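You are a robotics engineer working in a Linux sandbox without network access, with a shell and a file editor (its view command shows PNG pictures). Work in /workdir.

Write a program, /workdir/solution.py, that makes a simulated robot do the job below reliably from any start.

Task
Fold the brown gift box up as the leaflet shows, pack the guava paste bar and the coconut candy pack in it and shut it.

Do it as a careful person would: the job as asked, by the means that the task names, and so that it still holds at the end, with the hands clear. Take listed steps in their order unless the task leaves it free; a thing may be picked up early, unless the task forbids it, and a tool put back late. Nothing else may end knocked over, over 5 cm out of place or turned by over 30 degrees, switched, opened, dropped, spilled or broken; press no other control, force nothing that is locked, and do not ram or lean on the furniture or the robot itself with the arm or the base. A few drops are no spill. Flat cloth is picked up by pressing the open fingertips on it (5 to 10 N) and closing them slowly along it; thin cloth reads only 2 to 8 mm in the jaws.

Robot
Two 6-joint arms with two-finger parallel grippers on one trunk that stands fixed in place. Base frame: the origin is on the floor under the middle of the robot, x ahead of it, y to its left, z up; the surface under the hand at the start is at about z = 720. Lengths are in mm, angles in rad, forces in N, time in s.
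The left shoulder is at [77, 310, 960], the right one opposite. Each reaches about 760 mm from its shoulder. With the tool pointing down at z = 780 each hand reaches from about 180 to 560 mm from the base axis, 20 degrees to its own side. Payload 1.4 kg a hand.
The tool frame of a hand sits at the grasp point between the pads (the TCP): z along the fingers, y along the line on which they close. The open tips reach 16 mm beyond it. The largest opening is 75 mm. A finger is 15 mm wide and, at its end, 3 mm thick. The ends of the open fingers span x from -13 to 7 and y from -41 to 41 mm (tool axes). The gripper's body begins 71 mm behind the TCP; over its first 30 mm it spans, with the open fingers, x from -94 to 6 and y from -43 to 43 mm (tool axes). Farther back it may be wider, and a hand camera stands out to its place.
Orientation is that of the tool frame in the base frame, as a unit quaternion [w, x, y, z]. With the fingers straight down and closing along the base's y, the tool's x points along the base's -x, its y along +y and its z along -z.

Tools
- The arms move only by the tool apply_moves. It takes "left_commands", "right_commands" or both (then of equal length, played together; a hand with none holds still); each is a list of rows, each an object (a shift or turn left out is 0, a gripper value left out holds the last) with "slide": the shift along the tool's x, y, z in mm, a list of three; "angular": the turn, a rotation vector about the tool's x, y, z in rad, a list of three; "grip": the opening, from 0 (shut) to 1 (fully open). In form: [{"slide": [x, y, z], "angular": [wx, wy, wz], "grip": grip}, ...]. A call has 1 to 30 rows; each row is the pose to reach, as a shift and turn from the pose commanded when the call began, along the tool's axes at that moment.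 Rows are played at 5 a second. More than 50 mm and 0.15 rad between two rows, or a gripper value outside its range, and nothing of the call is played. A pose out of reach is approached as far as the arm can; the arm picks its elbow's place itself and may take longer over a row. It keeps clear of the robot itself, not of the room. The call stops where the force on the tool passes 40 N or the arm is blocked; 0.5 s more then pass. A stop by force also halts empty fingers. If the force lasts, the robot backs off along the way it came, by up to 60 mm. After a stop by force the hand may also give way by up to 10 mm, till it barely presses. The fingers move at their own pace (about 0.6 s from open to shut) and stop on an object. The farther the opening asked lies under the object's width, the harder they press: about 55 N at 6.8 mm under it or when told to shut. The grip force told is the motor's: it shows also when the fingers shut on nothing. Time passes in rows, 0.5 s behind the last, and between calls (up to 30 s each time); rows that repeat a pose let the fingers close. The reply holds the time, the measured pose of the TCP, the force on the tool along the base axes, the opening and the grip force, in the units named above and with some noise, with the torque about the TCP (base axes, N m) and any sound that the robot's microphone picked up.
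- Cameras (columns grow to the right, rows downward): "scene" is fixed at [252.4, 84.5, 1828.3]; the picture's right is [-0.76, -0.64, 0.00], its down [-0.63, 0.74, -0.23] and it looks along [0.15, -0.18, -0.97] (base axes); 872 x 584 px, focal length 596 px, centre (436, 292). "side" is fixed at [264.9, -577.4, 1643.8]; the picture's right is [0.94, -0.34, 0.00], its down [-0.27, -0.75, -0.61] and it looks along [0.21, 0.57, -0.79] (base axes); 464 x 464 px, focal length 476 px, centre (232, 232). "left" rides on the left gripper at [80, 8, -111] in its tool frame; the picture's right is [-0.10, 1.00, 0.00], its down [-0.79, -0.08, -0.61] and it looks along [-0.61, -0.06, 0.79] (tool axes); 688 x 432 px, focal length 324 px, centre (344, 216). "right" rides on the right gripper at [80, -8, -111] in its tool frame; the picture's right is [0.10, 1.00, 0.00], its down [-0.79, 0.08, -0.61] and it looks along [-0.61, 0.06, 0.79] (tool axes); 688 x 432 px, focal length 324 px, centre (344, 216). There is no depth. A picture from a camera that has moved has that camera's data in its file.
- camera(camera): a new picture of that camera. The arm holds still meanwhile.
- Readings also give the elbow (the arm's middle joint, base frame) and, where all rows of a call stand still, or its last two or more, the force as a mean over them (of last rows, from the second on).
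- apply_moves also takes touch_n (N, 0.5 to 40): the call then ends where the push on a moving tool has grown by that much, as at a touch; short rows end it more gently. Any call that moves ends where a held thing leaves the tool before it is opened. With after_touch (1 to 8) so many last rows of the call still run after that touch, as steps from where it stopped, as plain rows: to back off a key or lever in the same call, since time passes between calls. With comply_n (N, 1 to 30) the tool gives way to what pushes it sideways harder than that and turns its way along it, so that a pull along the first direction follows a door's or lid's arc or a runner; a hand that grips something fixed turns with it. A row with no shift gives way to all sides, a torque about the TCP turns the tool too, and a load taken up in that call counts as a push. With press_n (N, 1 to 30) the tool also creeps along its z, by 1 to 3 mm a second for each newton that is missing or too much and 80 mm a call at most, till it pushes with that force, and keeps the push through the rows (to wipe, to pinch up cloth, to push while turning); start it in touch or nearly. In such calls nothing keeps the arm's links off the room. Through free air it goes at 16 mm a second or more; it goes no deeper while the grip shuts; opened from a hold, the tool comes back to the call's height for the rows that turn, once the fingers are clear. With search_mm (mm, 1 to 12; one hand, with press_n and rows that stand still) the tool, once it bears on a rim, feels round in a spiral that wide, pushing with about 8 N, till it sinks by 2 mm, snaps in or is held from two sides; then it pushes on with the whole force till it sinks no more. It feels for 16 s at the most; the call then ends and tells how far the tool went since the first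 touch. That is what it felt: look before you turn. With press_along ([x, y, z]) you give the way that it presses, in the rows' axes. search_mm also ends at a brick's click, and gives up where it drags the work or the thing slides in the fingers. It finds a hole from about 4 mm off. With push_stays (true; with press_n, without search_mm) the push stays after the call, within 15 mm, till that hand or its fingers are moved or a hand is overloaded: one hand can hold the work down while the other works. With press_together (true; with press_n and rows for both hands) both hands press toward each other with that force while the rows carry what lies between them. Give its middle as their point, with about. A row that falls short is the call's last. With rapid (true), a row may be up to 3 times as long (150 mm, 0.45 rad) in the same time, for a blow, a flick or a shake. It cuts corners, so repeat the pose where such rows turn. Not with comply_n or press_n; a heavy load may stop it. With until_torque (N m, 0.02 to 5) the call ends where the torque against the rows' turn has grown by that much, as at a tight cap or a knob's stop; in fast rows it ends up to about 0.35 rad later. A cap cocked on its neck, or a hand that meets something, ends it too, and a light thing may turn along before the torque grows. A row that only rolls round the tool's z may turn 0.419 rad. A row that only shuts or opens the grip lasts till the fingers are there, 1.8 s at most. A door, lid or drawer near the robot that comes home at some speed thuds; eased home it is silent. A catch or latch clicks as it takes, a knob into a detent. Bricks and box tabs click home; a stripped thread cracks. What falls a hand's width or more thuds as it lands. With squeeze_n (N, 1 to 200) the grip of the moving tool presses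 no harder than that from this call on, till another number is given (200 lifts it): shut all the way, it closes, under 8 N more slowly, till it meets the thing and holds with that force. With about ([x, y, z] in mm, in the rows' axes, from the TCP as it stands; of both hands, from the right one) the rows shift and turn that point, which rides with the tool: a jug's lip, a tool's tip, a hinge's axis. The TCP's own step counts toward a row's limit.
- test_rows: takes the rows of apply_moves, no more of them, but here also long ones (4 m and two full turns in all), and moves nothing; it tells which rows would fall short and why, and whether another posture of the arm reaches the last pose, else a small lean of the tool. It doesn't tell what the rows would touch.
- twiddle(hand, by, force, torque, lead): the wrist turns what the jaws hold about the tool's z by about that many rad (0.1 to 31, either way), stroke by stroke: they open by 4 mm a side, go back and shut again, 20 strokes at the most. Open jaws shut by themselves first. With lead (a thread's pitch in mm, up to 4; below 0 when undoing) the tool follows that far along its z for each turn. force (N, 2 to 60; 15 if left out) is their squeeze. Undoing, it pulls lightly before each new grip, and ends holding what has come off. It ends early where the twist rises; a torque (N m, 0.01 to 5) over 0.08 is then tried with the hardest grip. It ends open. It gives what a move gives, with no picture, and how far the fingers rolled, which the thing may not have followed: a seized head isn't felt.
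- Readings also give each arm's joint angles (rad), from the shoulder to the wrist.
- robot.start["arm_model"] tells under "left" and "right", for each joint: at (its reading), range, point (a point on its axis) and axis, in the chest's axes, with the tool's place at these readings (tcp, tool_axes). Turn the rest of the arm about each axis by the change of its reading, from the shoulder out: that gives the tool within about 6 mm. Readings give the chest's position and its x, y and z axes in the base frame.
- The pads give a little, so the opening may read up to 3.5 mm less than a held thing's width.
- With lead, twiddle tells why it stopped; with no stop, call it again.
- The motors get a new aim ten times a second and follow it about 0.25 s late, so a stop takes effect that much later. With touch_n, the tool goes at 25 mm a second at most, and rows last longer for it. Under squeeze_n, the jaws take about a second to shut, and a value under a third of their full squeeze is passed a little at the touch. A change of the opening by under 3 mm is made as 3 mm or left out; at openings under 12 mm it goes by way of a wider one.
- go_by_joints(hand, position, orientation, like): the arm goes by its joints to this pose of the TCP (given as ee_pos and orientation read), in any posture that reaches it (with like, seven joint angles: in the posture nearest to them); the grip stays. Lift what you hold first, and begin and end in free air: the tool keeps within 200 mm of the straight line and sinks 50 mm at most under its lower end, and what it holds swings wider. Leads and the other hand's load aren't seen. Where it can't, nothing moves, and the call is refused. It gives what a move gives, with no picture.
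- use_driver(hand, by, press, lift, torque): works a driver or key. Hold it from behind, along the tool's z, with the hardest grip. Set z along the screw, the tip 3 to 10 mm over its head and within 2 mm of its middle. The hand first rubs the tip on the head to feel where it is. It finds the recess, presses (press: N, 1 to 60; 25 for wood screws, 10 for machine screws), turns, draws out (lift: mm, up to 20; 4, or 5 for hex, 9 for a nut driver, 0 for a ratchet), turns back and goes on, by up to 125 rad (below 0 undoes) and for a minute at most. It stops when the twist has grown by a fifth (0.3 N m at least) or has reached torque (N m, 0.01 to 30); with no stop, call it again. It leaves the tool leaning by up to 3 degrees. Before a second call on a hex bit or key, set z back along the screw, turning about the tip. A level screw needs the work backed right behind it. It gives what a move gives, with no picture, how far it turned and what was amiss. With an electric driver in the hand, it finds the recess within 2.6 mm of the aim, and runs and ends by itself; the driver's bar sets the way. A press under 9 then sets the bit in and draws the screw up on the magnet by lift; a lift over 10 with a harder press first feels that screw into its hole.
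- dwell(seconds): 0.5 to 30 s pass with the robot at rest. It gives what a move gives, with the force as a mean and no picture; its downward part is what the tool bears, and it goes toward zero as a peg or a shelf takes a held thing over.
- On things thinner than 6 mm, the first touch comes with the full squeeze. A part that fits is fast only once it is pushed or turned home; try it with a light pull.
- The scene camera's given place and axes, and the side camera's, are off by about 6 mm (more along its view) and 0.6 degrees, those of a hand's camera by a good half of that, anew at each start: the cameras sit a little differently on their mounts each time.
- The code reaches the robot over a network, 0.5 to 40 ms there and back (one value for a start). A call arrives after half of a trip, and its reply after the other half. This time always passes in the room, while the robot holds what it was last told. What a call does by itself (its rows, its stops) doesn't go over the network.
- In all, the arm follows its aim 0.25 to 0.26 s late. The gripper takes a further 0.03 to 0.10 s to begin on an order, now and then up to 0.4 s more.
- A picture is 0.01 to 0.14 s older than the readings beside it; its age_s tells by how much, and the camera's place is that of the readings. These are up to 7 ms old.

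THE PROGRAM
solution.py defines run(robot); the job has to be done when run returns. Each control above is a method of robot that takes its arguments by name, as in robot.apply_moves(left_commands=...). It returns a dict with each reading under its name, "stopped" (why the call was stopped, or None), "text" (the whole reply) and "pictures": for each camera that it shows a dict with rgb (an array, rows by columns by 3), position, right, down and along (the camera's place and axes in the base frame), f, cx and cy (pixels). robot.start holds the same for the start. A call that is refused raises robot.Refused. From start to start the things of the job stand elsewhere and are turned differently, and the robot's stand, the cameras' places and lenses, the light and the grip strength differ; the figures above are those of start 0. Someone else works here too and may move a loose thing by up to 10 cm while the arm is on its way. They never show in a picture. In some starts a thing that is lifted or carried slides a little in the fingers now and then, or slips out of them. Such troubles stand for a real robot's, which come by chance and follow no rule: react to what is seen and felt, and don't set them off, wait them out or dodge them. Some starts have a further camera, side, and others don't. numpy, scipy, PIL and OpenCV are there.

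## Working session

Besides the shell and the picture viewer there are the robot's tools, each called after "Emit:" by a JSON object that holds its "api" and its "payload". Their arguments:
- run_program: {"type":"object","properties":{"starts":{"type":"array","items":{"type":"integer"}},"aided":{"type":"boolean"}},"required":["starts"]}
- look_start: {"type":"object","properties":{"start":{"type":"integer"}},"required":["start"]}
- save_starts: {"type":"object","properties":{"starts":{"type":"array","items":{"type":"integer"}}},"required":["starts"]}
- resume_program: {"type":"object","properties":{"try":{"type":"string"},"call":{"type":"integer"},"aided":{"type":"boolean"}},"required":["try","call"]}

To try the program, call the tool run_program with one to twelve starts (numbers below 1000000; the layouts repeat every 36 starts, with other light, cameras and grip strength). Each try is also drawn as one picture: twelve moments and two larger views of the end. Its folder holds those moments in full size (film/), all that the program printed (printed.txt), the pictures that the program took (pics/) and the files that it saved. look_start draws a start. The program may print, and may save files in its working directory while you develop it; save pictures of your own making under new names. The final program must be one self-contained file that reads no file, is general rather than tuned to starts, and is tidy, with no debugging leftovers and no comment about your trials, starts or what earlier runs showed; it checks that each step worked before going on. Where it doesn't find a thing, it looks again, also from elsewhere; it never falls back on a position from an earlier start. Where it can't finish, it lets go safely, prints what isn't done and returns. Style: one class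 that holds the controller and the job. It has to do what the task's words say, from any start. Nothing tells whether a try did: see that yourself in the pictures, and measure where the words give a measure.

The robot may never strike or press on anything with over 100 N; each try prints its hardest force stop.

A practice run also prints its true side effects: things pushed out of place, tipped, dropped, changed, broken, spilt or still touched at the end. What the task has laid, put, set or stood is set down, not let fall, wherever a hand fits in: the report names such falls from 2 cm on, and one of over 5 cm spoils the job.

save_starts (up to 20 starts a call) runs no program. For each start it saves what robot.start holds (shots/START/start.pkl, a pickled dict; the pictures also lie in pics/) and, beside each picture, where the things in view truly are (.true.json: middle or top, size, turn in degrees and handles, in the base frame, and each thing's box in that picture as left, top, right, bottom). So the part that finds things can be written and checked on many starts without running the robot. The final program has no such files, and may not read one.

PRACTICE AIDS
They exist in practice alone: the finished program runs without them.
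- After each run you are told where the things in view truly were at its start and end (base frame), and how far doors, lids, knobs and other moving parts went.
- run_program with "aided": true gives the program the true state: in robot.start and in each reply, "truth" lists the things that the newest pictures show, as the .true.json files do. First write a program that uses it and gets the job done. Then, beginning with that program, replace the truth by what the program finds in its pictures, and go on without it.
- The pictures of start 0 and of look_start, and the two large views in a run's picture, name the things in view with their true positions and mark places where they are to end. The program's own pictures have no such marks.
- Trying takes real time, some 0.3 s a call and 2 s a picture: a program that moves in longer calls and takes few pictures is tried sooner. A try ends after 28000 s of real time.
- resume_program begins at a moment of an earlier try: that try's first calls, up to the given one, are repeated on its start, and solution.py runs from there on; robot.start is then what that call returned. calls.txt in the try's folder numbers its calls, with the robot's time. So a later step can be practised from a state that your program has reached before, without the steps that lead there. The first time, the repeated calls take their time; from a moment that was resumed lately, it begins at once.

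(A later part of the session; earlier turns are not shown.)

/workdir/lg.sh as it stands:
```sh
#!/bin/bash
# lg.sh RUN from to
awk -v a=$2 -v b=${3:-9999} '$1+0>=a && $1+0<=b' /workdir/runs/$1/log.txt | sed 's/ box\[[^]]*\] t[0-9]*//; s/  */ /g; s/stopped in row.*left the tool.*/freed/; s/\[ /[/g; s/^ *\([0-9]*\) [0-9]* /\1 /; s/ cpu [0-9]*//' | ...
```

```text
truly, at the end (base frame, mm): brown gift box middle [404.0, -6.0, 721.0], turned -91.0 degrees; guava paste bar middle [410.0, -5.0, 733.0], turned 88.0 degrees; brown gift box inside top [408.0, -6.0, 723.0], turned -91.0 degrees; coconut candy pack middle [411.0, -8.0, 752.0], turned 89.0 degrees; brown gift box left wall top middle [406.0, 80.0, 784.0], turned to 94.8 degrees (shut 90.0, open 0.0); brown gift box right wall top middle [402.0, -91.0, 784.0], turned to 94.5 degrees (shut 90.0, open 0.0); brown gift box left outer wall middle [406.0, 83.0, 753.0], turned to 89.6 degrees (shut 90.0, open 0.0); brown gift box right outer wall middle [402.0, -94.0, 753.0], turned to 89.6 degrees (shut 90.0, open 0.0); brown gift box left front ear middle [376.0, 80.0, 752.0], turned to 89.4 degrees (shut 90.0, open 0.0); brown gift box right front ear middle [373.0, -90.0, 752.0], turned to 89.4 degrees (shut 90.0, open 0.0); brown gift box left inner wall middle [406.0, 76.0, 753.0], turned to 84.6 degrees (shut 90.0, open 0.0); brown gift box right inner wall middle [402.0, -87.0, 753.0], turned to 84.8 degrees (shut 90.0, open 0.0); brown gift box left lid wing middle [407.0, 69.0, 759.0], turned to 95.5 degrees (shut 90.0, open 0.0); brown gift box left back ear middle [434.0, 79.0, 751.0], turned to 89.5 degrees (shut 90.0, open 0.0); brown gift box right lid wing middle [404.0, -81.0, 759.0], turned to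 94.6 degrees (shut 90.0, open 0.0); brown gift box right back ear middle [430.0, -91.0, 751.0], turned to 89.5 degrees (shut 90.0, open 0.0)
truly, parts that move: brown gift box tuck flap turns from 90 (shut) to 0 (open) degrees: -0 at the start, -0 to 115.2 on the way, 88.1 at the end; brown gift box lid turns from 90 (shut) to 0 (open) degrees: -0 at the start, -52.1 to 91.5 on the way, 91.4 at the end; brown gift box right lid wing turns from 90 (shut) to 0 (open) degrees: 0 at the start, 0 to 165 on the way, 94.6 at the end; brown gift box left lid wing turns from 90 (shut) to 0 (open) degrees: 0 at the start, -1.4 to 166.5 on the way, 95.5 at the end; brown gift box back wall turns from 90 (shut) to 0 (open) degrees: -0 at the start, -0.1 to 160 on the way, 90.7 at the end; brown gift box right back ear turns from 90 (shut) to 0 (open) degrees: 0 at the start, -74.3 to 147.9 on the way, 89.5 at the end; brown gift box left back ear turns from 90 (shut) to 0 (open) degrees: 0 at the start, -74.3 to 144.9 on the way, 89.5 at the end; brown gift box right outer wall turns from 90 (shut) to 0 (open) degrees: -0 at the start, -0.2 to 90.4 on the way, 89.6 at the end
The box is folded, packed and shut.

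start 59: the program ran to its end; ended at 904 s after 605 calls; force stops 0; side effects: none; picture: runs/086_start59/film.png
truly, at the start (base frame, mm): brown gift box middle [385.0, -27.0, 721.0], turned -86.0 degrees; guava paste bar middle [491.0, 277.0, 730.0], turned -20.0 degrees; brown gift box inside top [389.0, -26.0, 723.0], turned -86.0 degrees; coconut candy pack middle [396.0, -377.0, 729.0], turned 73.0 degrees; brown gift box left front ear middle [296.0, 74.0, 721.0], turned to -0.0 degrees (shut 90.0, open 0.0); brown gift box left outer wall middle [377.0, 93.0, 721.0], turned to -0.0 degrees (shut 90.0, open 0.0); brown gift box left wall top middle [374.0, 128.0, 721.0], turned to -0.0 degrees (shut 90.0, open 0.0); brown gift box left inner wall middle [372.0, 162.0, 721.0], turned to -0.0 degrees (shut 90.0, open 0.0); brown gift box front wall middle [303.0, -33.0, 721.0], turned to 0.0 degrees (shut 90.0, open 0.0); brown gift box left back ear middle [459.0, 87.0, 721.0], turned to 0.0 degrees (shut 90.0, open 0.0); brown gift box back wall middle [468.0, -21.0, 721.0], turned to -0.0 degrees (shut 90.0, open 0.0); brown gift box left lid wing middle [542.0, 85.0, 721.0], turned to 0.0 degrees (shut 90.0, open 0.0); brown gift box right front ear middle [312.0, -140.0, 721.0], turned to -0.0 degrees (shut 90.0, open 0.0); brown gift box right outer wall middle [394.0, -146.0, 721.0], turned to -0.0 degrees (shut 90.0, open 0.0); brown gift box lid middle [550.0, -15.0, 721.0], turned to -0.0 degrees (shut 90.0, open 0.0); brown gift box right back ear middle [475.0, -128.0, 721.0], turned to 0.0 degrees (shut 90.0, open 0.0)
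truly, at the end (base frame, mm): brown gift box middle [407.0, 0.0, 721.0], turned -88.0 degrees; guava paste bar middle [411.0, -1.0, 733.0], turned -88.0 degrees; brown gift box inside top [411.0, 0.0, 723.0], turned -88.0 degrees; brown gift box right wall top middle [410.0, -86.0, 784.0], turned to 94.6 degrees (shut 90.0, open 0.0); brown gift box left wall top middle [405.0, 85.0, 784.0], turned to 94.6 degrees (shut 90.0, open 0.0); brown gift box right outer wall middle [410.0, -89.0, 753.0], turned to 89.6 degrees (shut 90.0, open 0.0); brown gift box right front ear middle [380.0, -86.0, 752.0], turned to 89.4 degrees (shut 90.0, open 0.0); brown gift box left outer wall middle [405.0, 88.0, 753.0], turned to 89.6 degrees (shut 90.0, open 0.0); brown gift box right inner wall middle [409.0, -82.0, 753.0], turned to 84.8 degrees (shut 90.0, open 0.0); brown gift box left front ear middle [376.0, 84.0, 752.0], turned to 89.4 degrees (shut 90.0, open 0.0); brown gift box right lid wing middle [411.0, -75.0, 759.0], turned to 95.5 degrees (shut 90.0, open 0.0); brown gift box right back ear middle [438.0, -85.0, 751.0], turned to 89.5 degrees (shut 90.0, open 0.0); brown gift box left inner wall middle [405.0, 81.0, 753.0], turned to 84.8 degrees (shut 90.0, open 0.0); brown gift box left lid wing middle [407.0, 74.0, 759.0], turned to 95.8 degrees (shut 90.0, open 0.0); brown gift box left back ear middle [433.0, 85.0, 751.0], turned to 89.5 degrees (shut 90.0, open 0.0); brown gift box lid middle [408.0, 0.0, 782.0], turned to 91.5 degrees (shut 90.0, open 0.0)
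truly, parts that move: brown gift box left front ear turns from 90 (shut) to 0 (open) degrees: -0 at the start, -0 to 154.1 on the way, 89.4 at the end; brown gift box left outer wall turns from 90 (shut) to 0 (open) degrees: -0 at the start, -0 to 90.4 on the way, 89.6 at the end; brown gift box left wall top turns from 90 (shut) to 0 (open) degrees: -0 at the start, -0 to 98.5 on the way, 94.6 at the end; brown gift box left inner wall turns from 90 (shut) to 0 (open) degrees: -0 at the start, -0 to 108.7 on the way, 84.8 at the end; brown gift box front wall turns from 90 (shut) to 0 (open) degrees: 0 at the start, 0 to 91.2 on the way, 89.2 at the end; brown gift box left back ear turns from 90 (shut) to 0 (open) degrees: 0 at the start, -38.6 to 146.3 on the way, 89.5 at the end; brown gift box back wall turns from 90 (shut) to 0 (open) degrees: -0 at the start, -0 to 149.6 on the way, 91.2 at the end; brown gift box left lid wing turns from 90 (shut) to 0 (open) degrees: 0 at the start, -1 to 167.4 on the way, 95.8 at the end
Not done: could not shut the lid.

start 61: the program ran to its end; ended at 773 s after 467 calls; force stops 1, the hardest at 40 N; side effects: none; picture: runs/086_start61/film.png
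truly, at the start (base frame, mm): brown gift box middle [421.0, -197.0, 721.0], turned 120.0 degrees; guava paste bar middle [535.0, 126.0, 730.0], turned 67.0 degrees; brown gift box inside top [417.0, -199.0, 723.0], turned 120.0 degrees; coconut candy pack middle [489.0, -486.0, 729.0], turned 16.0 degrees; brown gift box left lid wing middle [329.0, -366.0, 721.0], turned to 0.0 degrees (shut 90.0, open 0.0); brown gift box tuck flap middle [211.0, -319.0, 721.0], turned to -0.0 degrees (shut 90.0, open 0.0); brown gift box left back ear middle [404.0, -331.0, 721.0], turned to 0.0 degrees (shut 90.0, open 0.0); brown gift box lid middle [278.0, -280.0, 721.0], turned to -0.0 degrees (shut 90.0, open 0.0); brown gift box left inner wall middle [515.0, -361.0, 721.0], turned to -0.0 degrees (shut 90.0, open 0.0); brown gift box back wall middle [349.0, -239.0, 721.0], turned to -0.0 degrees (shut 90.0, open 0.0); brown gift box left wall top middle [498.0, -331.0, 721.0], turned to -0.0 degrees (shut 90.0, open 0.0)
truly, at the end (base frame, mm): brown gift box middle [426.0, -2.0, 721.0], turned -89.0 degrees; guava paste bar middle [523.0, 415.0, 730.0], turned 1.0 degrees; brown gift box inside top [430.0, -1.0, 723.0], turned -89.0 degrees; coconut candy pack middle [489.0, -486.0, 729.0], turned 16.0 degrees; brown gift box right wall top middle [428.0, -129.0, 774.0], turned to 39.8 degrees (shut 90.0, open 0.0); brown gift box right lid wing middle [483.0, -101.0, 834.0], turned to 0.6 degrees (shut 90.0, open 0.0); brown gift box right inner wall middle [427.0, -100.0, 788.0], turned to 68.6 degrees (shut 90.0, open 0.0); brown gift box left inner wall middle [422.0, 187.0, 722.0], turned to 0.1 degrees (shut 90.0, open 0.0); brown gift box right outer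 wall middle [428.0, -110.0, 746.0], turned to 51.5 degrees (shut 90.0, open 0.0); brown gift box left lid wing middle [479.0, 100.0, 834.0], turned to 0.3 degrees (shut 90.0, open 0.0); brown gift box left wall top middle [423.0, 153.0, 722.0], turned to -0.1 degrees (shut 90.0, open 0.0); brown gift box right front ear middle [376.0, -88.0, 759.0], turned to 89.4 degrees (shut 90.0, open 0.0); brown gift box right back ear middle [457.0, -87.0, 752.0], turned to 87.5 degrees (shut 90.0, open 0.0); brown gift box left front ear middle [354.0, 105.0, 746.0], turned to 0.1 degrees (shut 90.0, open 0.0); brown gift box left outer wall middle [423.0, 118.0, 722.0], turned to 0.3 degrees (shut 90.0, open 0.0); brown gift box left back ear middle [488.0, 103.0, 751.0], turned to -33.9 degrees (shut 90.0, open 0.0)
truly, parts that move: brown gift box left lid wing turns from 90 (shut) to 0 (open) degrees: 0 at the start, 0 to 0.3 on the way, 0.3 at the end; brown gift box tuck flap turns from 90 (shut) to 0 (open) degrees: -0 at the start, -0 to 43 on the way, 12.9 at the end; brown gift box left back ear turns from 90 (shut) to 0 (open) degrees: 0 at the start, -70.3 to 0.1 on the way, -33.9 at the end; brown gift box lid turns from 90 (shut) to 0 (open) degrees: -0 at the start, -22 to 22.3 on the way, -2.6 at the end; brown gift box left inner wall turns from 90 (shut) to 0 (open) degrees: -0 at the start, -0 to 0.1 on the way, 0.1 at the end; brown gift box back wall turns from 90 (shut) to 0 (open) degrees: -0 at the start, -0.2 to 158.7 on the way, 89 at the end; brown gift box left wall top turns from 90 (shut) to 0 (open) degrees: -0 at the start, -0.1 to -0 on the way, -0.1 at the end; brown gift box left outer wall turns from 90 (shut) to 0 (open) degrees: -0 at the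 start, -0 to 6.4 on the way, 0.3 at the end
Trying again to turn the blank: a move was stopped: stopped in row 24 (right hand): the force on the tool passed its limit at 40 N (the readings are from after the stop); the commanded pose is now the measured one.
Not done: could not lock the right side wall.

start 63: the program ran to its end; ended at 832 s after 556 calls; force stops 0; side effects: none; picture: runs/086_start63/film.png
truly, at the start (base frame, mm): brown gift box middle [358.0, -39.0, 721.0], turned 38.0 degrees; guava paste bar middle [426.0, 424.0, 730.0], turned -109.0 degrees; brown gift box inside top [355.0, -36.0, 723.0], turned 38.0 degrees; coconut candy pack middle [409.0, -345.0, 729.0], turned -13.0 degrees; brown gift box left front ear middle [323.0, -169.0, 721.0], turned to -0.0 degrees (shut 90.0, open 0.0); brown gift box front wall middle [409.0, -104.0, 721.0], turned to 0.0 degrees (shut 90.0, open 0.0); brown gift box left outer wall middle [263.0, -113.0, 721.0], turned to -0.0 degrees (shut 90.0, open 0.0); brown gift box left wall top middle [236.0, -135.0, 721.0], turned to -0.0 degrees (shut 90.0, open 0.0); brown gift box left inner wall middle [209.0, -155.0, 721.0], turned to -0.0 degrees (shut 90.0, open 0.0); brown gift box left back ear middle [223.0, -41.0, 721.0], turned to 0.0 degrees (shut 90.0, open 0.0); brown gift box right front ear middle [493.0, -37.0, 721.0], turned to -0.0 degrees (shut 90.0, open 0.0); brown gift box back wall middle [306.0, 27.0, 721.0], turned to -0.0 degrees (shut 90.0, open 0.0); brown gift box right outer wall middle [452.0, 35.0, 721.0], turned to -0.0 degrees (shut 90.0, open 0.0); brown gift box right wall top middle [479.0, 57.0, 721.0], turned to -0.0 degrees (shut 90.0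, open 0.0); brown gift box right back ear middle [392.0, 92.0, 721.0], turned to 0.0 degrees (shut 90.0, open 0.0); brown gift box left lid wing middle [178.0, 29.0, 721.0], turned to 0.0 degrees (shut 90.0, open 0.0)
truly, at the end (base frame, mm): brown gift box middle [417.0, -4.0, 722.0], turned -91.0 degrees; guava paste bar middle [421.0, -8.0, 733.0], turned 88.0 degrees; brown gift box inside top [421.0, -4.0, 723.0], turned -91.0 degrees; coconut candy pack middle [421.0, -6.0, 752.0], turned 88.0 degrees; brown gift box right wall top middle [415.0, -90.0, 784.0], turned to 94.7 degrees (shut 90.0, open 0.0); brown gift box left wall top middle [419.0, 81.0, 784.0], turned to 94.8 degrees (shut 90.0, open 0.0); brown gift box right outer wall middle [415.0, -93.0, 753.0], turned to 89.6 degrees (shut 90.0, open 0.0); brown gift box right front ear middle [386.0, -89.0, 752.0], turned to 89.4 degrees (shut 90.0, open 0.0); brown gift box left outer wall middle [419.0, 84.0, 753.0], turned to 89.6 degrees (shut 90.0, open 0.0); brown gift box left front ear middle [390.0, 81.0, 752.0], turned to 89.4 degrees (shut 90.0, open 0.0); brown gift box right inner wall middle [415.0, -86.0, 753.0], turned to 84.7 degrees (shut 90.0, open 0.0); brown gift box right lid wing middle [417.0, -80.0, 759.0], turned to 93.7 degrees (shut 90.0, open 0.0); brown gift box right back ear middle [443.0, -90.0, 751.0], turned to 89.5 degrees (shut 90.0, open 0.0); brown gift box left inner wall middle [419.0, 77.0, 753.0], turned to 84.5 degrees (shut 90.0, open 0.0); brown gift box left lid wing middle [420.0, 70.0, 759.0], turned to 96.3 degrees (shut 90.0, open 0.0); brown gift box left back ear middle [447.0, 80.0, 751.0], turned to 89.5 degrees (shut 90.0, open 0.0)
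truly, parts that move: brown gift box left front ear turns from 90 (shut) to 0 (open) degrees: -0 at the start, -0 to 151.9 on the way, 89.4 at the end; brown gift box front wall turns from 90 (shut) to 0 (open) degrees: 0 at the start, 0 to 91.2 on the way, 89.2 at the end; brown gift box left outer wall turns from 90 (shut) to 0 (open) degrees: -0 at the start, -0 to 90.4 on the way, 89.6 at the end; brown gift box left wall top turns from 90 (shut) to 0 (open) degrees: -0 at the start, -0.1 to 99.4 on the way, 94.8 at the end; brown gift box left inner wall turns from 90 (shut) to 0 (open) degrees: -0 at the start, -0 to 110.2 on the way, 84.5 at the end; brown gift box left back ear turns from 90 (shut) to 0 (open) degrees: 0 at the start, -72 to 148.9 on the way, 89.5 at the end; brown gift box right front ear turns from 90 (shut) to 0 (open) degrees: -0 at the start, -0 to 151.2 on the way, 89.4 at the end; brown gift box back wall turns from 90 (shut) to 0 (open) degrees: -0 at the start, -0 to 159.3 on the way, 90.8 at the end
The box is folded, packed and shut.

start 64: the program ran to its end; ended at 948 s after 625 calls; force stops 0; side effects: none; picture: runs/086_start64/film.png
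truly, at the start (base frame, mm): brown gift box middle [463.0, 10.0, 721.0], turned 78.0 degrees; guava paste bar middle [444.0, 401.0, 730.0], turned -108.0 degrees; brown gift box inside top [459.0, 11.0, 723.0], turned 78.0 degrees; coconut candy pack middle [532.0, -215.0, 729.0], turned -13.0 degrees; brown gift box right lid wing middle [323.0, 142.0, 721.0], turned to 0.0 degrees (shut 90.0, open 0.0); brown gift box right back ear middle [406.0, 132.0, 721.0], turned to 0.0 degrees (shut 90.0, open 0.0); brown gift box lid middle [302.0, 44.0, 721.0], turned to -0.0 degrees (shut 90.0, open 0.0); brown gift box right outer wall middle [488.0, 128.0, 721.0], turned to -0.0 degrees (shut 90.0, open 0.0); brown gift box right wall top middle [495.0, 162.0, 721.0], turned to -0.0 degrees (shut 90.0, open 0.0); brown gift box back wall middle [382.0, 27.0, 721.0], turned to -0.0 degrees (shut 90.0, open 0.0); brown gift box right inner wall middle [502.0, 195.0, 721.0], turned to -0.0 degrees (shut 90.0, open 0.0); brown gift box tuck flap middle [226.0, 60.0, 721.0], turned to -0.0 degrees (shut 90.0, open 0.0); brown gift box left lid wing middle [282.0, -54.0, 721.0], turned to 0.0 degrees (shut 90.0, open 0.0); brown gift box left back ear middle [362.0, -78.0, 721.0], turned to 0.0 degrees (shut 90.0, open 0.0); brown gift box right front ear middle [565.0, 99.0, 721.0], turned to -0.0 degrees (shut 90.0, open 0.0); brown gift box left outer wall middle [439.0, -107.0, 721.0], turned to -0.0 degrees (shut 90.0, open 0.0)
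truly, at the end (base frame, mm): brown gift box middle [421.0, -2.0, 721.0], turned -90.0 degrees; brown gift box inside top [425.0, -2.0, 723.0], turned -90.0 degrees; coconut candy pack middle [426.0, 0.0, 752.0], turned 90.0 degrees; brown gift box right wall top middle [422.0, -87.0, 784.0], turned to 94.6 degrees (shut 90.0, open 0.0); brown gift box left wall top middle [421.0, 83.0, 784.0], turned to 94.4 degrees (shut 90.0, open 0.0); brown gift box right outer wall middle [422.0, -90.0, 753.0], turned to 89.6 degrees (shut 90.0, open 0.0); brown gift box left outer wall middle [421.0, 87.0, 753.0], turned to 89.6 degrees (shut 90.0, open 0.0); brown gift box right front ear middle [392.0, -87.0, 752.0], turned to 89.4 degrees (shut 90.0, open 0.0); brown gift box left front ear middle [392.0, 83.0, 752.0], turned to 89.4 degrees (shut 90.0, open 0.0); brown gift box right inner wall middle [421.0, -83.0, 753.0], turned to 84.8 degrees (shut 90.0, open 0.0); brown gift box left inner wall middle [421.0, 79.0, 753.0], turned to 84.9 degrees (shut 90.0, open 0.0); brown gift box right lid wing middle [423.0, -76.0, 759.0], turned to 97.8 degrees (shut 90.0, open 0.0); brown gift box right back ear middle [450.0, -87.0, 751.0], turned to 89.5 degrees (shut 90.0, open 0.0); brown gift box left lid wing middle [423.0, 72.0, 759.0], turned to 97.2 degrees (shut 90.0, open 0.0); brown gift box left back ear middle [450.0, 83.0, 751.0], turned to 89.5 degrees (shut 90.0, open 0.0); brown gift box lid middle [422.0, -2.0, 782.0], turned to 91.5 degrees (shut 90.0, open 0.0)
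truly, parts that move: brown gift box right lid wing turns from 90 (shut) to 0 (open) degrees: 0 at the start, -1.3 to 168.5 on the way, 97.8 at the end; brown gift box right back ear turns from 90 (shut) to 0 (open) degrees: 0 at the start, -32.3 to 144.1 on the way, 89.5 at the end; brown gift box lid turns from 90 (shut) to 0 (open) degrees: -0 at the start, -50.6 to 91.5 on the way, 91.5 at the end; brown gift box right outer wall turns from 90 (shut) to 0 (open) degrees: -0 at the start, -0 to 90.4 on the way, 89.6 at the end; brown gift box right wall top turns from 90 (shut) to 0 (open) degrees: -0 at the start, -0 to 99.5 on the way, 94.6 at the end; brown gift box back wall turns from 90 (shut) to 0 (open) degrees: -0 at the start, -0.2 to 148.1 on the way, 91.2 at the end; brown gift box right inner wall turns from 90 (shut) to 0 (open) degrees: -0 at the start, -0 to 109.3 on the way, 84.8 at the end; brown gift box tuck flap turns from 90 (shut) to 0 (open) degrees: -0 at the start, -0 to 115.6 on the way, 88.1 at the end
The box is folded, packed and shut.

start 66: the program ran to its end; ended at 415 s after 250 calls; force stops 0; side effects: none; picture: runs/086_start66/film.png
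truly, at the start (base frame, mm): brown gift box middle [365.0, -94.0, 721.0], turned -67.0 degrees; guava paste bar middle [328.0, 270.0, 730.0], turned -51.0 degrees; brown gift box inside top [369.0, -92.0, 723.0], turned -67.0 degrees; coconut candy pack middle [525.0, -447.0, 729.0], turned 151.0 degrees; brown gift box right front ear middle [333.0, -225.0, 721.0], turned to -0.0 degrees (shut 90.0, open 0.0); brown gift box right outer wall middle [412.0, -204.0, 721.0], turned to -0.0 degrees (shut 90.0, open 0.0); brown gift box right wall top middle [426.0, -236.0, 721.0], turned to -0.0 degrees (shut 90.0, open 0.0); brown gift box front wall middle [289.0, -126.0, 721.0], turned to 0.0 degrees (shut 90.0, open 0.0); brown gift box left wall top middle [304.0, 49.0, 721.0], turned to -0.0 degrees (shut 90.0, open 0.0); brown gift box left inner wall middle [291.0, 80.0, 721.0], turned to -0.0 degrees (shut 90.0, open 0.0); brown gift box right inner wall middle [440.0, -267.0, 721.0], turned to -0.0 degrees (shut 90.0, open 0.0); brown gift box left outer wall middle [318.0, 17.0, 721.0], turned to -0.0 degrees (shut 90.0, open 0.0); brown gift box left front ear middle [248.0, -27.0, 721.0], turned to -0.0 degrees (shut 90.0, open 0.0); brown gift box right back ear middle [482.0, -160.0, 721.0], turned to 0.0 degrees (shut 90.0, open 0.0); brown gift box left back ear middle [398.0, 37.0, 721.0], turned to 0.0 degrees (shut 90.0, open 0.0); brown gift box back wall middle [442.0, -61.0, 721.0], turned to -0.0 degrees (shut 90.0, open 0.0)
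truly, at the end (base frame, mm): brown gift box middle [391.0, 12.0, 722.0], turned -1.0 degrees; guava paste bar middle [344.0, 475.0, 730.0], turned 1.0 degrees; brown gift box inside top [391.0, 16.0, 723.0], turned -1.0 degrees; coconut candy pack middle [525.0, -447.0, 729.0], turned 151.0 degrees; brown gift box tuck flap middle [394.0, 254.0, 722.0], turned to 0.0 degrees (shut 90.0, open 0.0); brown gift box lid middle [393.0, 177.0, 721.0], turned to 0.0 degrees (shut 90.0, open 0.0); brown gift box left lid wing middle [293.0, 178.0, 722.0], turned to 0.0 degrees (shut 90.0, open 0.0); brown gift box right lid wing middle [493.0, 175.0, 722.0], turned to 0.0 degrees (shut 90.0, open 0.0); brown gift box back wall middle [392.0, 95.0, 722.0], turned to -0.0 degrees (shut 90.0, open 0.0); brown gift box front wall middle [390.0, -71.0, 722.0], turned to 0.0 degrees (shut 90.0, open 0.0); brown gift box left back ear middle [284.0, 95.0, 722.0], turned to 0.0 degrees (shut 90.0, open 0.0); brown gift box right back ear middle [500.0, 92.0, 722.0], turned to 0.2 degrees (shut 90.0, open 0.0); brown gift box right front ear middle [498.0, -71.0, 722.0], turned to 0.2 degrees (shut 90.0, open 0.0); brown gift box left front ear middle [283.0, -68.0, 722.0], turned to 0.1 degrees (shut 90.0, open 0.0); brown gift box left outer wall middle [271.0, 14.0, 722.0], turned to 0.0 degrees (shut 90.0, open 0.0); brown gift box right outer wall middle [511.0, 11.0, 722.0], turned to 0.1 degrees (shut 90.0, open 0.0)
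truly, parts that move: brown gift box right front ear turns from 90 (shut) to 0 (open) degrees: -0 at the start, -0 to 0.2 on the way, 0.2 at the end; brown gift box right outer wall turns from 90 (shut) to 0 (open) degrees: -0 at the start, -0 to 0.1 on the way, 0.1 at the end; brown gift box right wall top turns from 90 (shut) to 0 (open) degrees: -0 at the start, -0 to -0 on the way, 0 at the end; brown gift box front wall turns from 90 (shut) to 0 (open) degrees: 0 at the start, 0 to 0.8 on the way, 0 at the end; brown gift box left wall top turns from 90 (shut) to 0 (open) degrees: -0 at the start, -0 to -0 on the way, -0 at the end; brown gift box left inner wall turns from 90 (shut) to 0 (open) degrees: -0 at the start, -0 to -0 on the way, -0 at the end; brown gift box right inner wall turns from 90 (shut) to 0 (open) degrees: -0 at the start, -0 to -0 on the way, -0 at the end; brown gift box left outer wall turns from 90 (shut) to 0 (open) degrees: -0 at the start, -0 to 0.1 on the way, 0 at the end
Not done: could not fold the front panel.

start 68: the program ran to its end; ended at 873 s after 584 calls; force stops 0; side effects: none; picture: runs/086_start68/film.png
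truly, at the start (base frame, mm): brown gift box middle [454.0, -9.0, 721.0], turned -23.0 degrees; guava paste bar middle [423.0, 291.0, 730.0], turned 35.0 degrees; brown gift box inside top [455.0, -5.0, 723.0], turned -23.0 degrees; coconut candy pack middle [525.0, -262.0, 729.0], turned -138.0 degrees; brown gift box left inner wall middle [280.0, 65.0, 721.0], turned to -0.0 degrees (shut 90.0, open 0.0); brown gift box left wall top middle [311.0, 52.0, 721.0], turned to -0.0 degrees (shut 90.0, open 0.0); brown gift box left outer wall middle [343.0, 38.0, 721.0], turned to -0.0 degrees (shut 90.0, open 0.0); brown gift box left back ear middle [387.0, 108.0, 721.0], turned to 0.0 degrees (shut 90.0, open 0.0); brown gift box left front ear middle [323.0, -42.0, 721.0], turned to -0.0 degrees (shut 90.0, open 0.0); brown gift box left lid wing middle [426.0, 181.0, 721.0], turned to 0.0 degrees (shut 90.0, open 0.0); brown gift box back wall middle [486.0, 68.0, 721.0], turned to -0.0 degrees (shut 90.0, open 0.0); brown gift box front wall middle [422.0, -85.0, 721.0], turned to 0.0 degrees (shut 90.0, open 0.0); brown gift box lid middle [518.0, 142.0, 721.0], turned to -0.0 degrees (shut 90.0, open 0.0); brown gift box tuck flap middle [549.0, 214.0, 721.0], turned to -0.0 degrees (shut 90.0, open 0.0); brown gift box right back ear middle [585.0, 24.0, 721.0], turned to 0.0 degrees (shut 90.0, open 0.0); brown gift box right outer wall middle [564.0, -56.0, 721.0], turned to -0.0 degrees (shut 90.0, open 0.0)
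truly, at the end (base frame, mm): brown gift box middle [427.0, -3.0, 721.0], turned -90.0 degrees; guava paste bar middle [433.0, -5.0, 733.0], turned -91.0 degrees; brown gift box inside top [431.0, -3.0, 723.0], turned -90.0 degrees; coconut candy pack middle [436.0, -4.0, 752.0], turned -90.0 degrees; brown gift box right wall top middle [427.0, -88.0, 784.0], turned to 94.5 degrees (shut 90.0, open 0.0); brown gift box left wall top middle [427.0, 83.0, 784.0], turned to 94.6 degrees (shut 90.0, open 0.0); brown gift box right outer wall middle [427.0, -91.0, 753.0], turned to 89.6 degrees (shut 90.0, open 0.0); brown gift box right front ear middle [398.0, -88.0, 752.0], turned to 89.4 degrees (shut 90.0, open 0.0); brown gift box right inner wall middle [427.0, -84.0, 753.0], turned to 84.8 degrees (shut 90.0, open 0.0); brown gift box left front ear middle [398.0, 83.0, 752.0], turned to 89.4 degrees (shut 90.0, open 0.0); brown gift box left outer wall middle [427.0, 86.0, 753.0], turned to 89.6 degrees (shut 90.0, open 0.0); brown gift box right lid wing middle [428.0, -77.0, 759.0], turned to 97.4 degrees (shut 90.0, open 0.0); brown gift box right back ear middle [455.0, -88.0, 751.0], turned to 89.5 degrees (shut 90.0, open 0.0); brown gift box left inner wall middle [427.0, 79.0, 753.0], turned to 84.7 degrees (shut 90.0, open 0.0); brown gift box left lid wing middle [429.0, 72.0, 759.0], turned to 96.5 degrees (shut 90.0, open 0.0); brown gift box left back ear middle [455.0, 82.0, 751.0], turned to 89.5 degrees (shut 90.0, open 0.0)
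truly, parts that move: brown gift box left inner wall turns from 90 (shut) to 0 (open) degrees: -0 at the start, -0 to 110 on the way, 84.7 at the end; brown gift box left wall top turns from 90 (shut) to 0 (open) degrees: -0 at the start, -0 to 99.4 on the way, 94.6 at the end; brown gift box left outer wall turns from 90 (shut) to 0 (open) degrees: -0 at the start, -0.2 to 90.4 on the way, 89.6 at the end; brown gift box left back ear turns from 90 (shut) to 0 (open) degrees: 0 at the start, -73.5 to 147.2 on the way, 89.5 at the end; brown gift box left front ear turns from 90 (shut) to 0 (open) degrees: -0 at the start, -0 to 152.4 on the way, 89.4 at the end; brown gift box left lid wing turns from 90 (shut) to 0 (open) degrees: 0 at the start, -0.7 to 167 on the way, 96.5 at the end; brown gift box back wall turns from 90 (shut) to 0 (open) degrees: -0 at the start, -0.1 to 159.7 on the way, 90.9 at the end; brown gift box front wall turns from 90 (shut) to 0 (open) degrees: 0 at the start, 0 to 91.2 on the way, 89.2 at the end
The box is folded, packed and shut.

start 69: the program ran to its end; ended at 874 s after 578 calls; force stops 0; side effects: none; picture: runs/086_start69/film.png
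truly, at the start (base frame, mm): brown gift box middle [361.0, -46.0, 721.0], turned -75.0 degrees; guava paste bar middle [521.0, 304.0, 730.0], turned 166.0 degrees; brown gift box inside top [364.0, -45.0, 723.0], turned -75.0 degrees; coconut candy pack middle [523.0, -254.0, 729.0], turned -89.0 degrees; brown gift box left wall top middle [319.0, 103.0, 721.0], turned to -0.0 degrees (shut 90.0, open 0.0); brown gift box left inner wall middle [310.0, 136.0, 721.0], turned to -0.0 degrees (shut 90.0, open 0.0); brown gift box left back ear middle [410.0, 79.0, 721.0], turned to 0.0 degrees (shut 90.0, open 0.0); brown gift box left outer wall middle [328.0, 70.0, 721.0], turned to -0.0 degrees (shut 90.0, open 0.0); brown gift box left lid wing middle [492.0, 94.0, 721.0], turned to 0.0 degrees (shut 90.0, open 0.0); brown gift box left front ear middle [253.0, 36.0, 721.0], turned to -0.0 degrees (shut 90.0, open 0.0); brown gift box back wall middle [441.0, -24.0, 721.0], turned to -0.0 degrees (shut 90.0, open 0.0); brown gift box lid middle [519.0, -2.0, 721.0], turned to -0.0 degrees (shut 90.0, open 0.0); brown gift box front wall middle [281.0, -68.0, 721.0], turned to 0.0 degrees (shut 90.0, open 0.0); brown gift box tuck flap middle [594.0, 19.0, 721.0], turned to -0.0 degrees (shut 90.0, open 0.0); brown gift box right back ear middle [468.0, -128.0, 721.0], turned to 0.0 degrees (shut 90.0, open 0.0); brown gift box right lid wing middle [546.0, -99.0, 721.0], turned to 0.0 degrees (shut 90.0, open 0.0)
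truly, at the end (base frame, mm): brown gift box middle [425.0, 0.0, 721.0], turned -90.0 degrees; guava paste bar middle [429.0, -6.0, 733.0], turned 90.0 degrees; brown gift box inside top [429.0, 0.0, 723.0], turned -90.0 degrees; brown gift box left wall top middle [425.0, 85.0, 784.0], turned to 94.8 degrees (shut 90.0, open 0.0); brown gift box right wall top middle [425.0, -85.0, 784.0], turned to 94.6 degrees (shut 90.0, open 0.0); brown gift box left front ear middle [396.0, 85.0, 752.0], turned to 89.4 degrees (shut 90.0, open 0.0); brown gift box left outer wall middle [425.0, 89.0, 753.0], turned to 89.6 degrees (shut 90.0, open 0.0); brown gift box right outer wall middle [425.0, -88.0, 753.0], turned to 89.6 degrees (shut 90.0, open 0.0); brown gift box right front ear middle [395.0, -85.0, 752.0], turned to 89.4 degrees (shut 90.0, open 0.0); brown gift box left inner wall middle [425.0, 82.0, 753.0], turned to 84.5 degrees (shut 90.0, open 0.0); brown gift box right inner wall middle [425.0, -81.0, 753.0], turned to 84.7 degrees (shut 90.0, open 0.0); brown gift box left lid wing middle [426.0, 75.0, 759.0], turned to 96.8 degrees (shut 90.0, open 0.0); brown gift box left back ear middle [453.0, 85.0, 751.0], turned to 89.5 degrees (shut 90.0, open 0.0); brown gift box right lid wing middle [426.0, -73.0, 759.0], turned to 98.7 degrees (shut 90.0, open 0.0); brown gift box lid middle [425.0, 0.0, 782.0], turned to 91.4 degrees (shut 90.0, open 0.0); brown gift box front wall middle [373.0, 0.0, 753.0], turned to 89.2 degrees (shut 90.0, open 0.0)
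truly, parts that move: brown gift box left wall top turns from 90 (shut) to 0 (open) degrees: -0 at the start, -0 to 94.9 on the way, 94.8 at the end; brown gift box left inner wall turns from 90 (shut) to 0 (open) degrees: -0 at the start, -0 to 110.6 on the way, 84.5 at the end; brown gift box left back ear turns from 90 (shut) to 0 (open) degrees: 0 at the start, -45.5 to 146.5 on the way, 89.5 at the end; brown gift box left outer wall turns from 90 (shut) to 0 (open) degrees: -0 at the start, -0 to 90.4 on the way, 89.6 at the end; brown gift box left lid wing turns from 90 (shut) to 0 (open) degrees: 0 at the start, -0.9 to 167.5 on the way, 96.8 at the end; brown gift box left front ear turns from 90 (shut) to 0 (open) degrees: -0 at the start, -0 to 153.3 on the way, 89.4 at the end; brown gift box back wall turns from 90 (shut) to 0 (open) degrees: -0 at the start, -0 to 151.4 on the way, 91.2 at the end; brown gift box lid turns from 90 (shut) to 0 (open) degrees: -0 at the start, -50.1 to 91.4 on the way, 91.4 at the end
The box is folded, packed and shut.

start 70: the program ran to its end; ended at 944 s after 615 calls; force stops 0; side effects: none; picture: runs/086_start70/film.png
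truly, at the start (base frame, mm): brown gift box middle [499.0, -71.0, 721.0], turned 99.0 degrees; guava paste bar middle [328.0, 238.0, 730.0], turned -61.0 degrees; brown gift box inside top [495.0, -71.0, 723.0], turned 99.0 degrees; coconut candy pack middle [406.0, -385.0, 729.0], turned 86.0 degrees; brown gift box right lid wing middle [321.0, 2.0, 721.0], turned to 0.0 degrees (shut 90.0, open 0.0); brown gift box right back ear middle [401.0, 22.0, 721.0], turned to 0.0 degrees (shut 90.0, open 0.0); brown gift box left lid wing middle [353.0, -196.0, 721.0], turned to 0.0 degrees (shut 90.0, open 0.0); brown gift box right wall top middle [474.0, 82.0, 721.0], turned to -0.0 degrees (shut 90.0, open 0.0); brown gift box right outer wall middle [480.0, 48.0, 721.0], turned to -0.0 degrees (shut 90.0, open 0.0); brown gift box right inner wall middle [469.0, 116.0, 721.0], turned to -0.0 degrees (shut 90.0, open 0.0); brown gift box lid middle [337.0, -97.0, 721.0], turned to -0.0 degrees (shut 90.0, open 0.0); brown gift box left back ear middle [436.0, -190.0, 721.0], turned to 0.0 degrees (shut 90.0, open 0.0); brown gift box back wall middle [417.0, -84.0, 721.0], turned to -0.0 degrees (shut 90.0, open 0.0); brown gift box tuck flap middle [260.0, -109.0, 721.0], turned to -0.0 degrees (shut 90.0, open 0.0); brown gift box left wall top middle [524.0, -224.0, 721.0], turned to -0.0 degrees (shut 90.0, open 0.0); brown gift box left inner wall middle [529.0, -257.0, 721.0], turned to -0.0 degrees (shut 90.0, open 0.0)
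truly, at the end (base frame, mm): brown gift box middle [426.0, 7.0, 721.0], turned -93.0 degrees; guava paste bar middle [430.0, 6.0, 733.0], turned -91.0 degrees; brown gift box inside top [430.0, 7.0, 723.0], turned -93.0 degrees; coconut candy pack middle [434.0, 9.0, 752.0], turned -93.0 degrees; brown gift box left wall top middle [430.0, 92.0, 784.0], turned to 94.8 degrees (shut 90.0, open 0.0); brown gift box right wall top middle [423.0, -78.0, 784.0], turned to 94.5 degrees (shut 90.0, open 0.0); brown gift box left front ear middle [401.0, 93.0, 752.0], turned to 89.4 degrees (shut 90.0, open 0.0); brown gift box left outer wall middle [430.0, 95.0, 753.0], turned to 89.6 degrees (shut 90.0, open 0.0); brown gift box left inner wall middle [430.0, 88.0, 753.0], turned to 84.5 degrees (shut 90.0, open 0.0); brown gift box right outer wall middle [422.0, -81.0, 753.0], turned to 89.6 degrees (shut 90.0, open 0.0); brown gift box left lid wing middle [431.0, 82.0, 759.0], turned to 94.4 degrees (shut 90.0, open 0.0); brown gift box right front ear middle [393.0, -77.0, 752.0], turned to 89.4 degrees (shut 90.0, open 0.0); brown gift box left back ear middle [459.0, 91.0, 751.0], turned to 89.5 degrees (shut 90.0, open 0.0); brown gift box right inner wall middle [423.0, -74.0, 753.0], turned to 84.8 degrees (shut 90.0, open 0.0); brown gift box right lid wing middle [425.0, -68.0, 759.0], turned to 95.8 degrees (shut 90.0, open 0.0); brown gift box right back ear middle [451.0, -79.0, 751.0], turned to 89.5 degrees (shut 90.0, open 0.0)
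truly, parts that move: brown gift box right lid wing turns from 90 (shut) to 0 (open) degrees: 0 at the start, -1.3 to 168.2 on the way, 95.8 at the end; brown gift box right back ear turns from 90 (shut) to 0 (open) degrees: 0 at the start, -69.6 to 150.7 on the way, 89.5 at the end; brown gift box left lid wing turns from 90 (shut) to 0 (open) degrees: 0 at the start, -1.7 to 165.3 on the way, 94.4 at the end; brown gift box right wall top turns from 90 (shut) to 0 (open) degrees: -0 at the start, -0 to 98.9 on the way, 94.5 at the end; brown gift box right outer wall turns from 90 (shut) to 0 (open) degrees: -0 at the start, -0 to 90.4 on the way, 89.6 at the end; brown gift box right inner wall turns from 90 (shut) to 0 (open) degrees: -0 at the start, -0 to 109.6 on the way, 84.8 at the end; brown gift box lid turns from 90 (shut) to 0 (open) degrees: -0 at the start, -49.3 to 91.5 on the way, 91.4 at the end; brown gift box left back ear turns from 90 (shut) to 0 (open) degrees: 0 at the start, -69.6 to 143.8 on the way, 89.5 at the end
The box is folded, packed and shut.

start 71: the program ran to its end; ended at 848 s after 574 calls; force stops 0; side effects: none; picture: runs/086_start71/film.png
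truly, at the start (base frame, mm): brown gift box middle [529.0, -171.0, 721.0], turned 49.0 degrees; guava paste bar middle [601.0, 213.0, 730.0], turned 62.0 degrees; brown gift box inside top [526.0, -168.0, 723.0], turned 49.0 degrees; coconut candy pack middle [479.0, -393.0, 729.0], turned 9.0 degrees; brown gift box left inner wall middle [406.0, -313.0, 721.0], turned to -0.0 degrees (shut 90.0, open 0.0); brown gift box left wall top middle [428.0, -287.0, 721.0], turned to -0.0 degrees (shut 90.0, open 0.0); brown gift box left outer wall middle [451.0, -261.0, 721.0], turned to -0.0 degrees (shut 90.0, open 0.0); brown gift box left back ear middle [397.0, -198.0, 721.0], turned to 0.0 degrees (shut 90.0, open 0.0); brown gift box left front ear middle [520.0, -305.0, 721.0], turned to -0.0 degrees (shut 90.0, open 0.0)
truly, at the end (base frame, mm): brown gift box middle [424.0, 4.0, 721.0], turned -90.0 degrees; guava paste bar middle [428.0, -2.0, 733.0], turned -89.0 degrees; brown gift box inside top [428.0, 4.0, 723.0], turned -90.0 degrees; coconut candy pack middle [429.0, 3.0, 752.0], turned 91.0 degrees; brown gift box left wall top middle [424.0, 89.0, 784.0], turned to 94.6 degrees (shut 90.0, open 0.0); brown gift box right wall top middle [425.0, -81.0, 784.0], turned to 94.6 degrees (shut 90.0, open 0.0); brown gift box left outer wall middle [424.0, 93.0, 753.0], turned to 89.6 degrees (shut 90.0, open 0.0); brown gift box left front ear middle [394.0, 89.0, 752.0], turned to 89.5 degrees (shut 90.0, open 0.0); brown gift box right outer wall middle [425.0, -84.0, 753.0], turned to 89.6 degrees (shut 90.0, open 0.0); brown gift box right front ear middle [396.0, -81.0, 752.0], turned to 89.5 degrees (shut 90.0, open 0.0); brown gift box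 left inner wall middle [424.0, 86.0, 753.0], turned to 84.7 degrees (shut 90.0, open 0.0); brown gift box right inner wall middle [425.0, -77.0, 753.0], turned to 84.7 degrees (shut 90.0, open 0.0); brown gift box left lid wing middle [425.0, 79.0, 759.0], turned to 96.0 degrees (shut 90.0, open 0.0); brown gift box left back ear middle [452.0, 90.0, 751.0], turned to 89.5 degrees (shut 90.0, open 0.0); brown gift box right lid wing middle [426.0, -69.0, 759.0], turned to 98.2 degrees (shut 90.0, open 0.0); brown gift box right back ear middle [453.0, -81.0, 751.0], turned to 89.5 degrees (shut 90.0, open 0.0)
truly, parts that move: brown gift box left inner wall turns from 90 (shut) to 0 (open) degrees: -0 at the start, -0 to 109.3 on the way, 84.7 at the end; brown gift box left wall top turns from 90 (shut) to 0 (open) degrees: -0 at the start, -0 to 99.3 on the way, 94.6 at the end; brown gift box left outer wall turns from 90 (shut) to 0 (open) degrees: -0 at the start, -0.1 to 90.4 on the way, 89.6 at the end; brown gift box left back ear turns from 90 (shut) to 0 (open) degrees: 0 at the start, -71.9 to 144.9 on the way, 89.5 at the end; brown gift box left front ear turns from 90 (shut) to 0 (open) degrees: -0 at the start, -0 to 154.8 on the way, 89.5 at the end; brown gift box left lid wing turns from 90 (shut) to 0 (open) degrees: 0 at the start, -0.2 to 165.8 on the way, 96 at the end; brown gift box lid turns from 90 (shut) to 0 (open) degrees: -0 at the start, -54.2 to 91.4 on the way, 91.4 at the end; brown gift box tuck flap turns from 90 (shut) to 0 (open) degrees: -0 at the start, -0 to 113.3 on the way, 88.1 at the end
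The box is folded, packed and shut.
```

```bash
cd /workdir; cp -r src old/src_086; cat > sm2.py <<'EOF'
import sys,glob,re,os,collections
n=int(sys.argv[1])
for d in sorted(glob.glob('runs/%03d_*'%n)):
    L=open(d+'/log.txt').read().split('\n'); steps=collections.OrderedDict(); out=[]
    for l in L:
        if '## ' in l: steps.setdefault(re.sub(r'the |panel|fold |side wall| paste bar| candy pack|aside','',l.split('## ')[1].split(' cpu')[0]).strip().replace('left ','L').replace('right ','R'),[]).append(l.split()[0])
        elif 'SETBACK' in l or 'Error' in l: out.append(re.sub(r'\(the readings.*one| +',' ',l)[:170])
        elif 'freed' in l or 'left the tool' in l: pass
    P=open(d+'/printed.txt').read().strip().split('\n')[-1][:50]
    print(d[9:],P if not P.startswith('The box') else 'ok','|',' | '.join(k+':'+','.join(v) for k,v in steps.items() if len(v)>(3 if 'turn' in k else 1))); [print('    ',o) for o in out[:int(os.environ.get('M',4))]]
EOF
python sm2.py 86; strip() { sed 's/\(Louter\|Router\|Lstrip\|Rstrip\|Linner\|Rinner\|[LR][fb]e\|[LR]wing\)=[-0-9]*\(([-+0-9]*)\)* *//g'; }; W=400 ./lg.sh 086_start59 545 | strip | cut -c1-170; echo; ./lg.sh 086_start66 36 150 | cut -c1-150 | grep -v "look_again"
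```

```text
start39 ok | tuck:150,402
start56 ok | tuck:150,400
start58 ok | tuck:150,403
start59 Not done: could not shut the lid. | tuck:150,395 | shut lid:528,566,578,590
start61 Not done: could not lock the right side wall. | turn blank:53,64,74,203 | front:130,144 | back:172,203 | lock right:307,358,409
      58 87 SETBACK a move was stopped: stopped in row 24 (right hand): the force on the tool passed its limit at 40 N   in ['stroke', 'move_hands', 'play', 'play']
start63 ok | tuck:140,385
start64 ok | turn blank:70,80,90,100 | front:156,170 | tuck:184,438 | shut lid:574,613
start66 Not done: could not fold the front panel. | turn blank:53,63,147,185,223 | front:119,133,147,171,185,209,223
start68 ok | tuck:150,401
start69 ok | tuck:154,404
start70 ok | turn blank:70,80,90,100 | front:156,170 | tuck:184,444
start71 ok | tuck:150,400
566 obs shut_lid [410.2 0.1 -88.8] l[0.3 -0. 2.5] r[-1.1 -0.1 3.4] err[3.2 0.6 -0.8] lid=91(-5) 
566 ## shut the lid
569 obs shut_lid/look_again [409.6 0.2 -88.5] r[2.2 -1.4 2.4] err[3.1 0.9 -0.1] front=89 back=91 lid=91(-5) tuck=88(+7)
578 obs shut_lid [410.5 0.3 -88.7] l[0.2 -0.1 2.3] r[-0.5 -0.3 3.4] err[3. 0.8 -0.7] lid=92(-5) 
578 ## shut the lid
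581 obs shut_lid/look_again [410. 0.4 -88.5] r[2.3 -1.4 2.5] err[2.5 1.1 -0.2] front=89 back=91 lid=92(-5) tuck=88(+6)
590 obs shut_lid [410.5 0.4 -88.7] l[0. -0. 2.3] r[-0.9 -0.2 3.3] err[3. 0.9 -0.7] lid=92(-5) 
590 ## shut the lid
593 obs shut_lid/look_again [410. 0.3 -88.6] r[2.5 -1.1 2.4] err[2.5 1. -0.2] front=89 back=91 lid=92(-5) tuck=88(+7)
602 obs shut_lid [410.6 0.4 -88.7] l[-0.2 -0.2 2.3] r[-0.8 -0.4 3.5] err[3.1 0.9 -0.7] lid=92(-5) 
605 obs let_go/recover/back_off [410.8 0.6 -88.7] l[-0.1 -0.6 2.3] r[-1.2 -0.4 3.4] err[3.3 1.1 -0.7] lid=92(+4) 
605 END

36 obs explore/calibrate [346.4 -98.8 -66.9] err[-19.1 -4.9 0.1] 
36 adjust 1s l1.1 l1.5 l0.3 l1.4 l0.6 r0.5 r1.7 r0.5 r0.4 r1.7 s6.7
36 left [0.4 -0.4 0.1 -2.7 -1.9 -3.5] [-5.2 -0.8 -1.1] [0.3 -1. -0.1] [0.1 0.1 -0. ] [0.1 -0.3 0. ]
36 right [-1. -0.4 0.1 2. -0.3 2.7] [4.3 0.6 -2.8] [-0.2 -0.6 -0.2] [0. -0. -0.] [-0.1 0.1 0.1]
36 box err [0.3 -8. -0.6] scene [0.2 0.4 5.8] [0.5 0.2 0.7]
36 table {'front': 196.0, 'sides': [-668.0, 524.0], 'leaflet': [660.0, -188.0, 456.0]}
36 pack cocon scene 0.79 [505.4 -451.8 151.7] err[-19.6 -4.8 0.7]
36 ## move the guava paste bar aside
38 pack guava left 0.78 [328.9 265.1 128.2] err[0.9 -4.9 -0.8]
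41 pack guava left 0.68 [330.1 264.6 128.1] err[2.1 -5.4 -0.9]
53 obs place_blank/park [358.3 -97.4 -67.6] err[-7.2 -3.4 -0.6] 
53 ## turn the blank
63 obs place_blank/stroke [378.1 -26.8 -16.2] err[-6. -4.4 -0.6] 
63 ## turn the blank
73 obs place_blank/stroke [382.2 -9.8 -4.6] err[-5.6 -4.3 -0.9] 
73 ## calibrate the arms
74 obs calibrate [382.2 -9.8 -4.6] err[-5.6 -4.3 -0.9] 
119 obs calibrate [382.2 -9.8 -4.6] err[-5.8 -4.8 -0.6] 
119 adjust 1s l1.8 l1.4 l1.6 l1.4 l0.7 l0.6 l2.7 r1.6 r1.5 r2.5 r1.4 r1.3 r0.5 r1.6 s4.5
119 left [0.3 -0.1 -0.4 -2.4 -1.7 -3.9] [-6.2 -0. -0.2] [0.2 -0.7 -0. ] [-0.1 0.1 -0.2] [0.2 -0.3 0. ]
119 right [-1.2 -0.2 -0.4 2.7 -0.5 2.7] [4.5 0.8 -4.9] [-0.1 -0.7 -0.2] [-0.2 -0.1 -0.1] [-0. -0. 0.2]
119 box err [-4.4 -4.3 -0.8] scene [2.6 -0.4 6.1] [0.5 0.1 0.8]
119 ## fold the front panel
133 obs pinch_up [385.6 2.1 -5.7] l[1.3 2.2 1.4] r[0.3 -0.2 0.1] err[-4.4 -3.8 -1.1] 
133 ## fold the front panel
147 obs pinch_up [388.7 11.9 -6.1] l[1.1 2.3 1.7] r[0.2 -0.1 0.1] err[-4.4 -4. -0.9] 
147 ## fold the front panel
147 ## turn the blank
```

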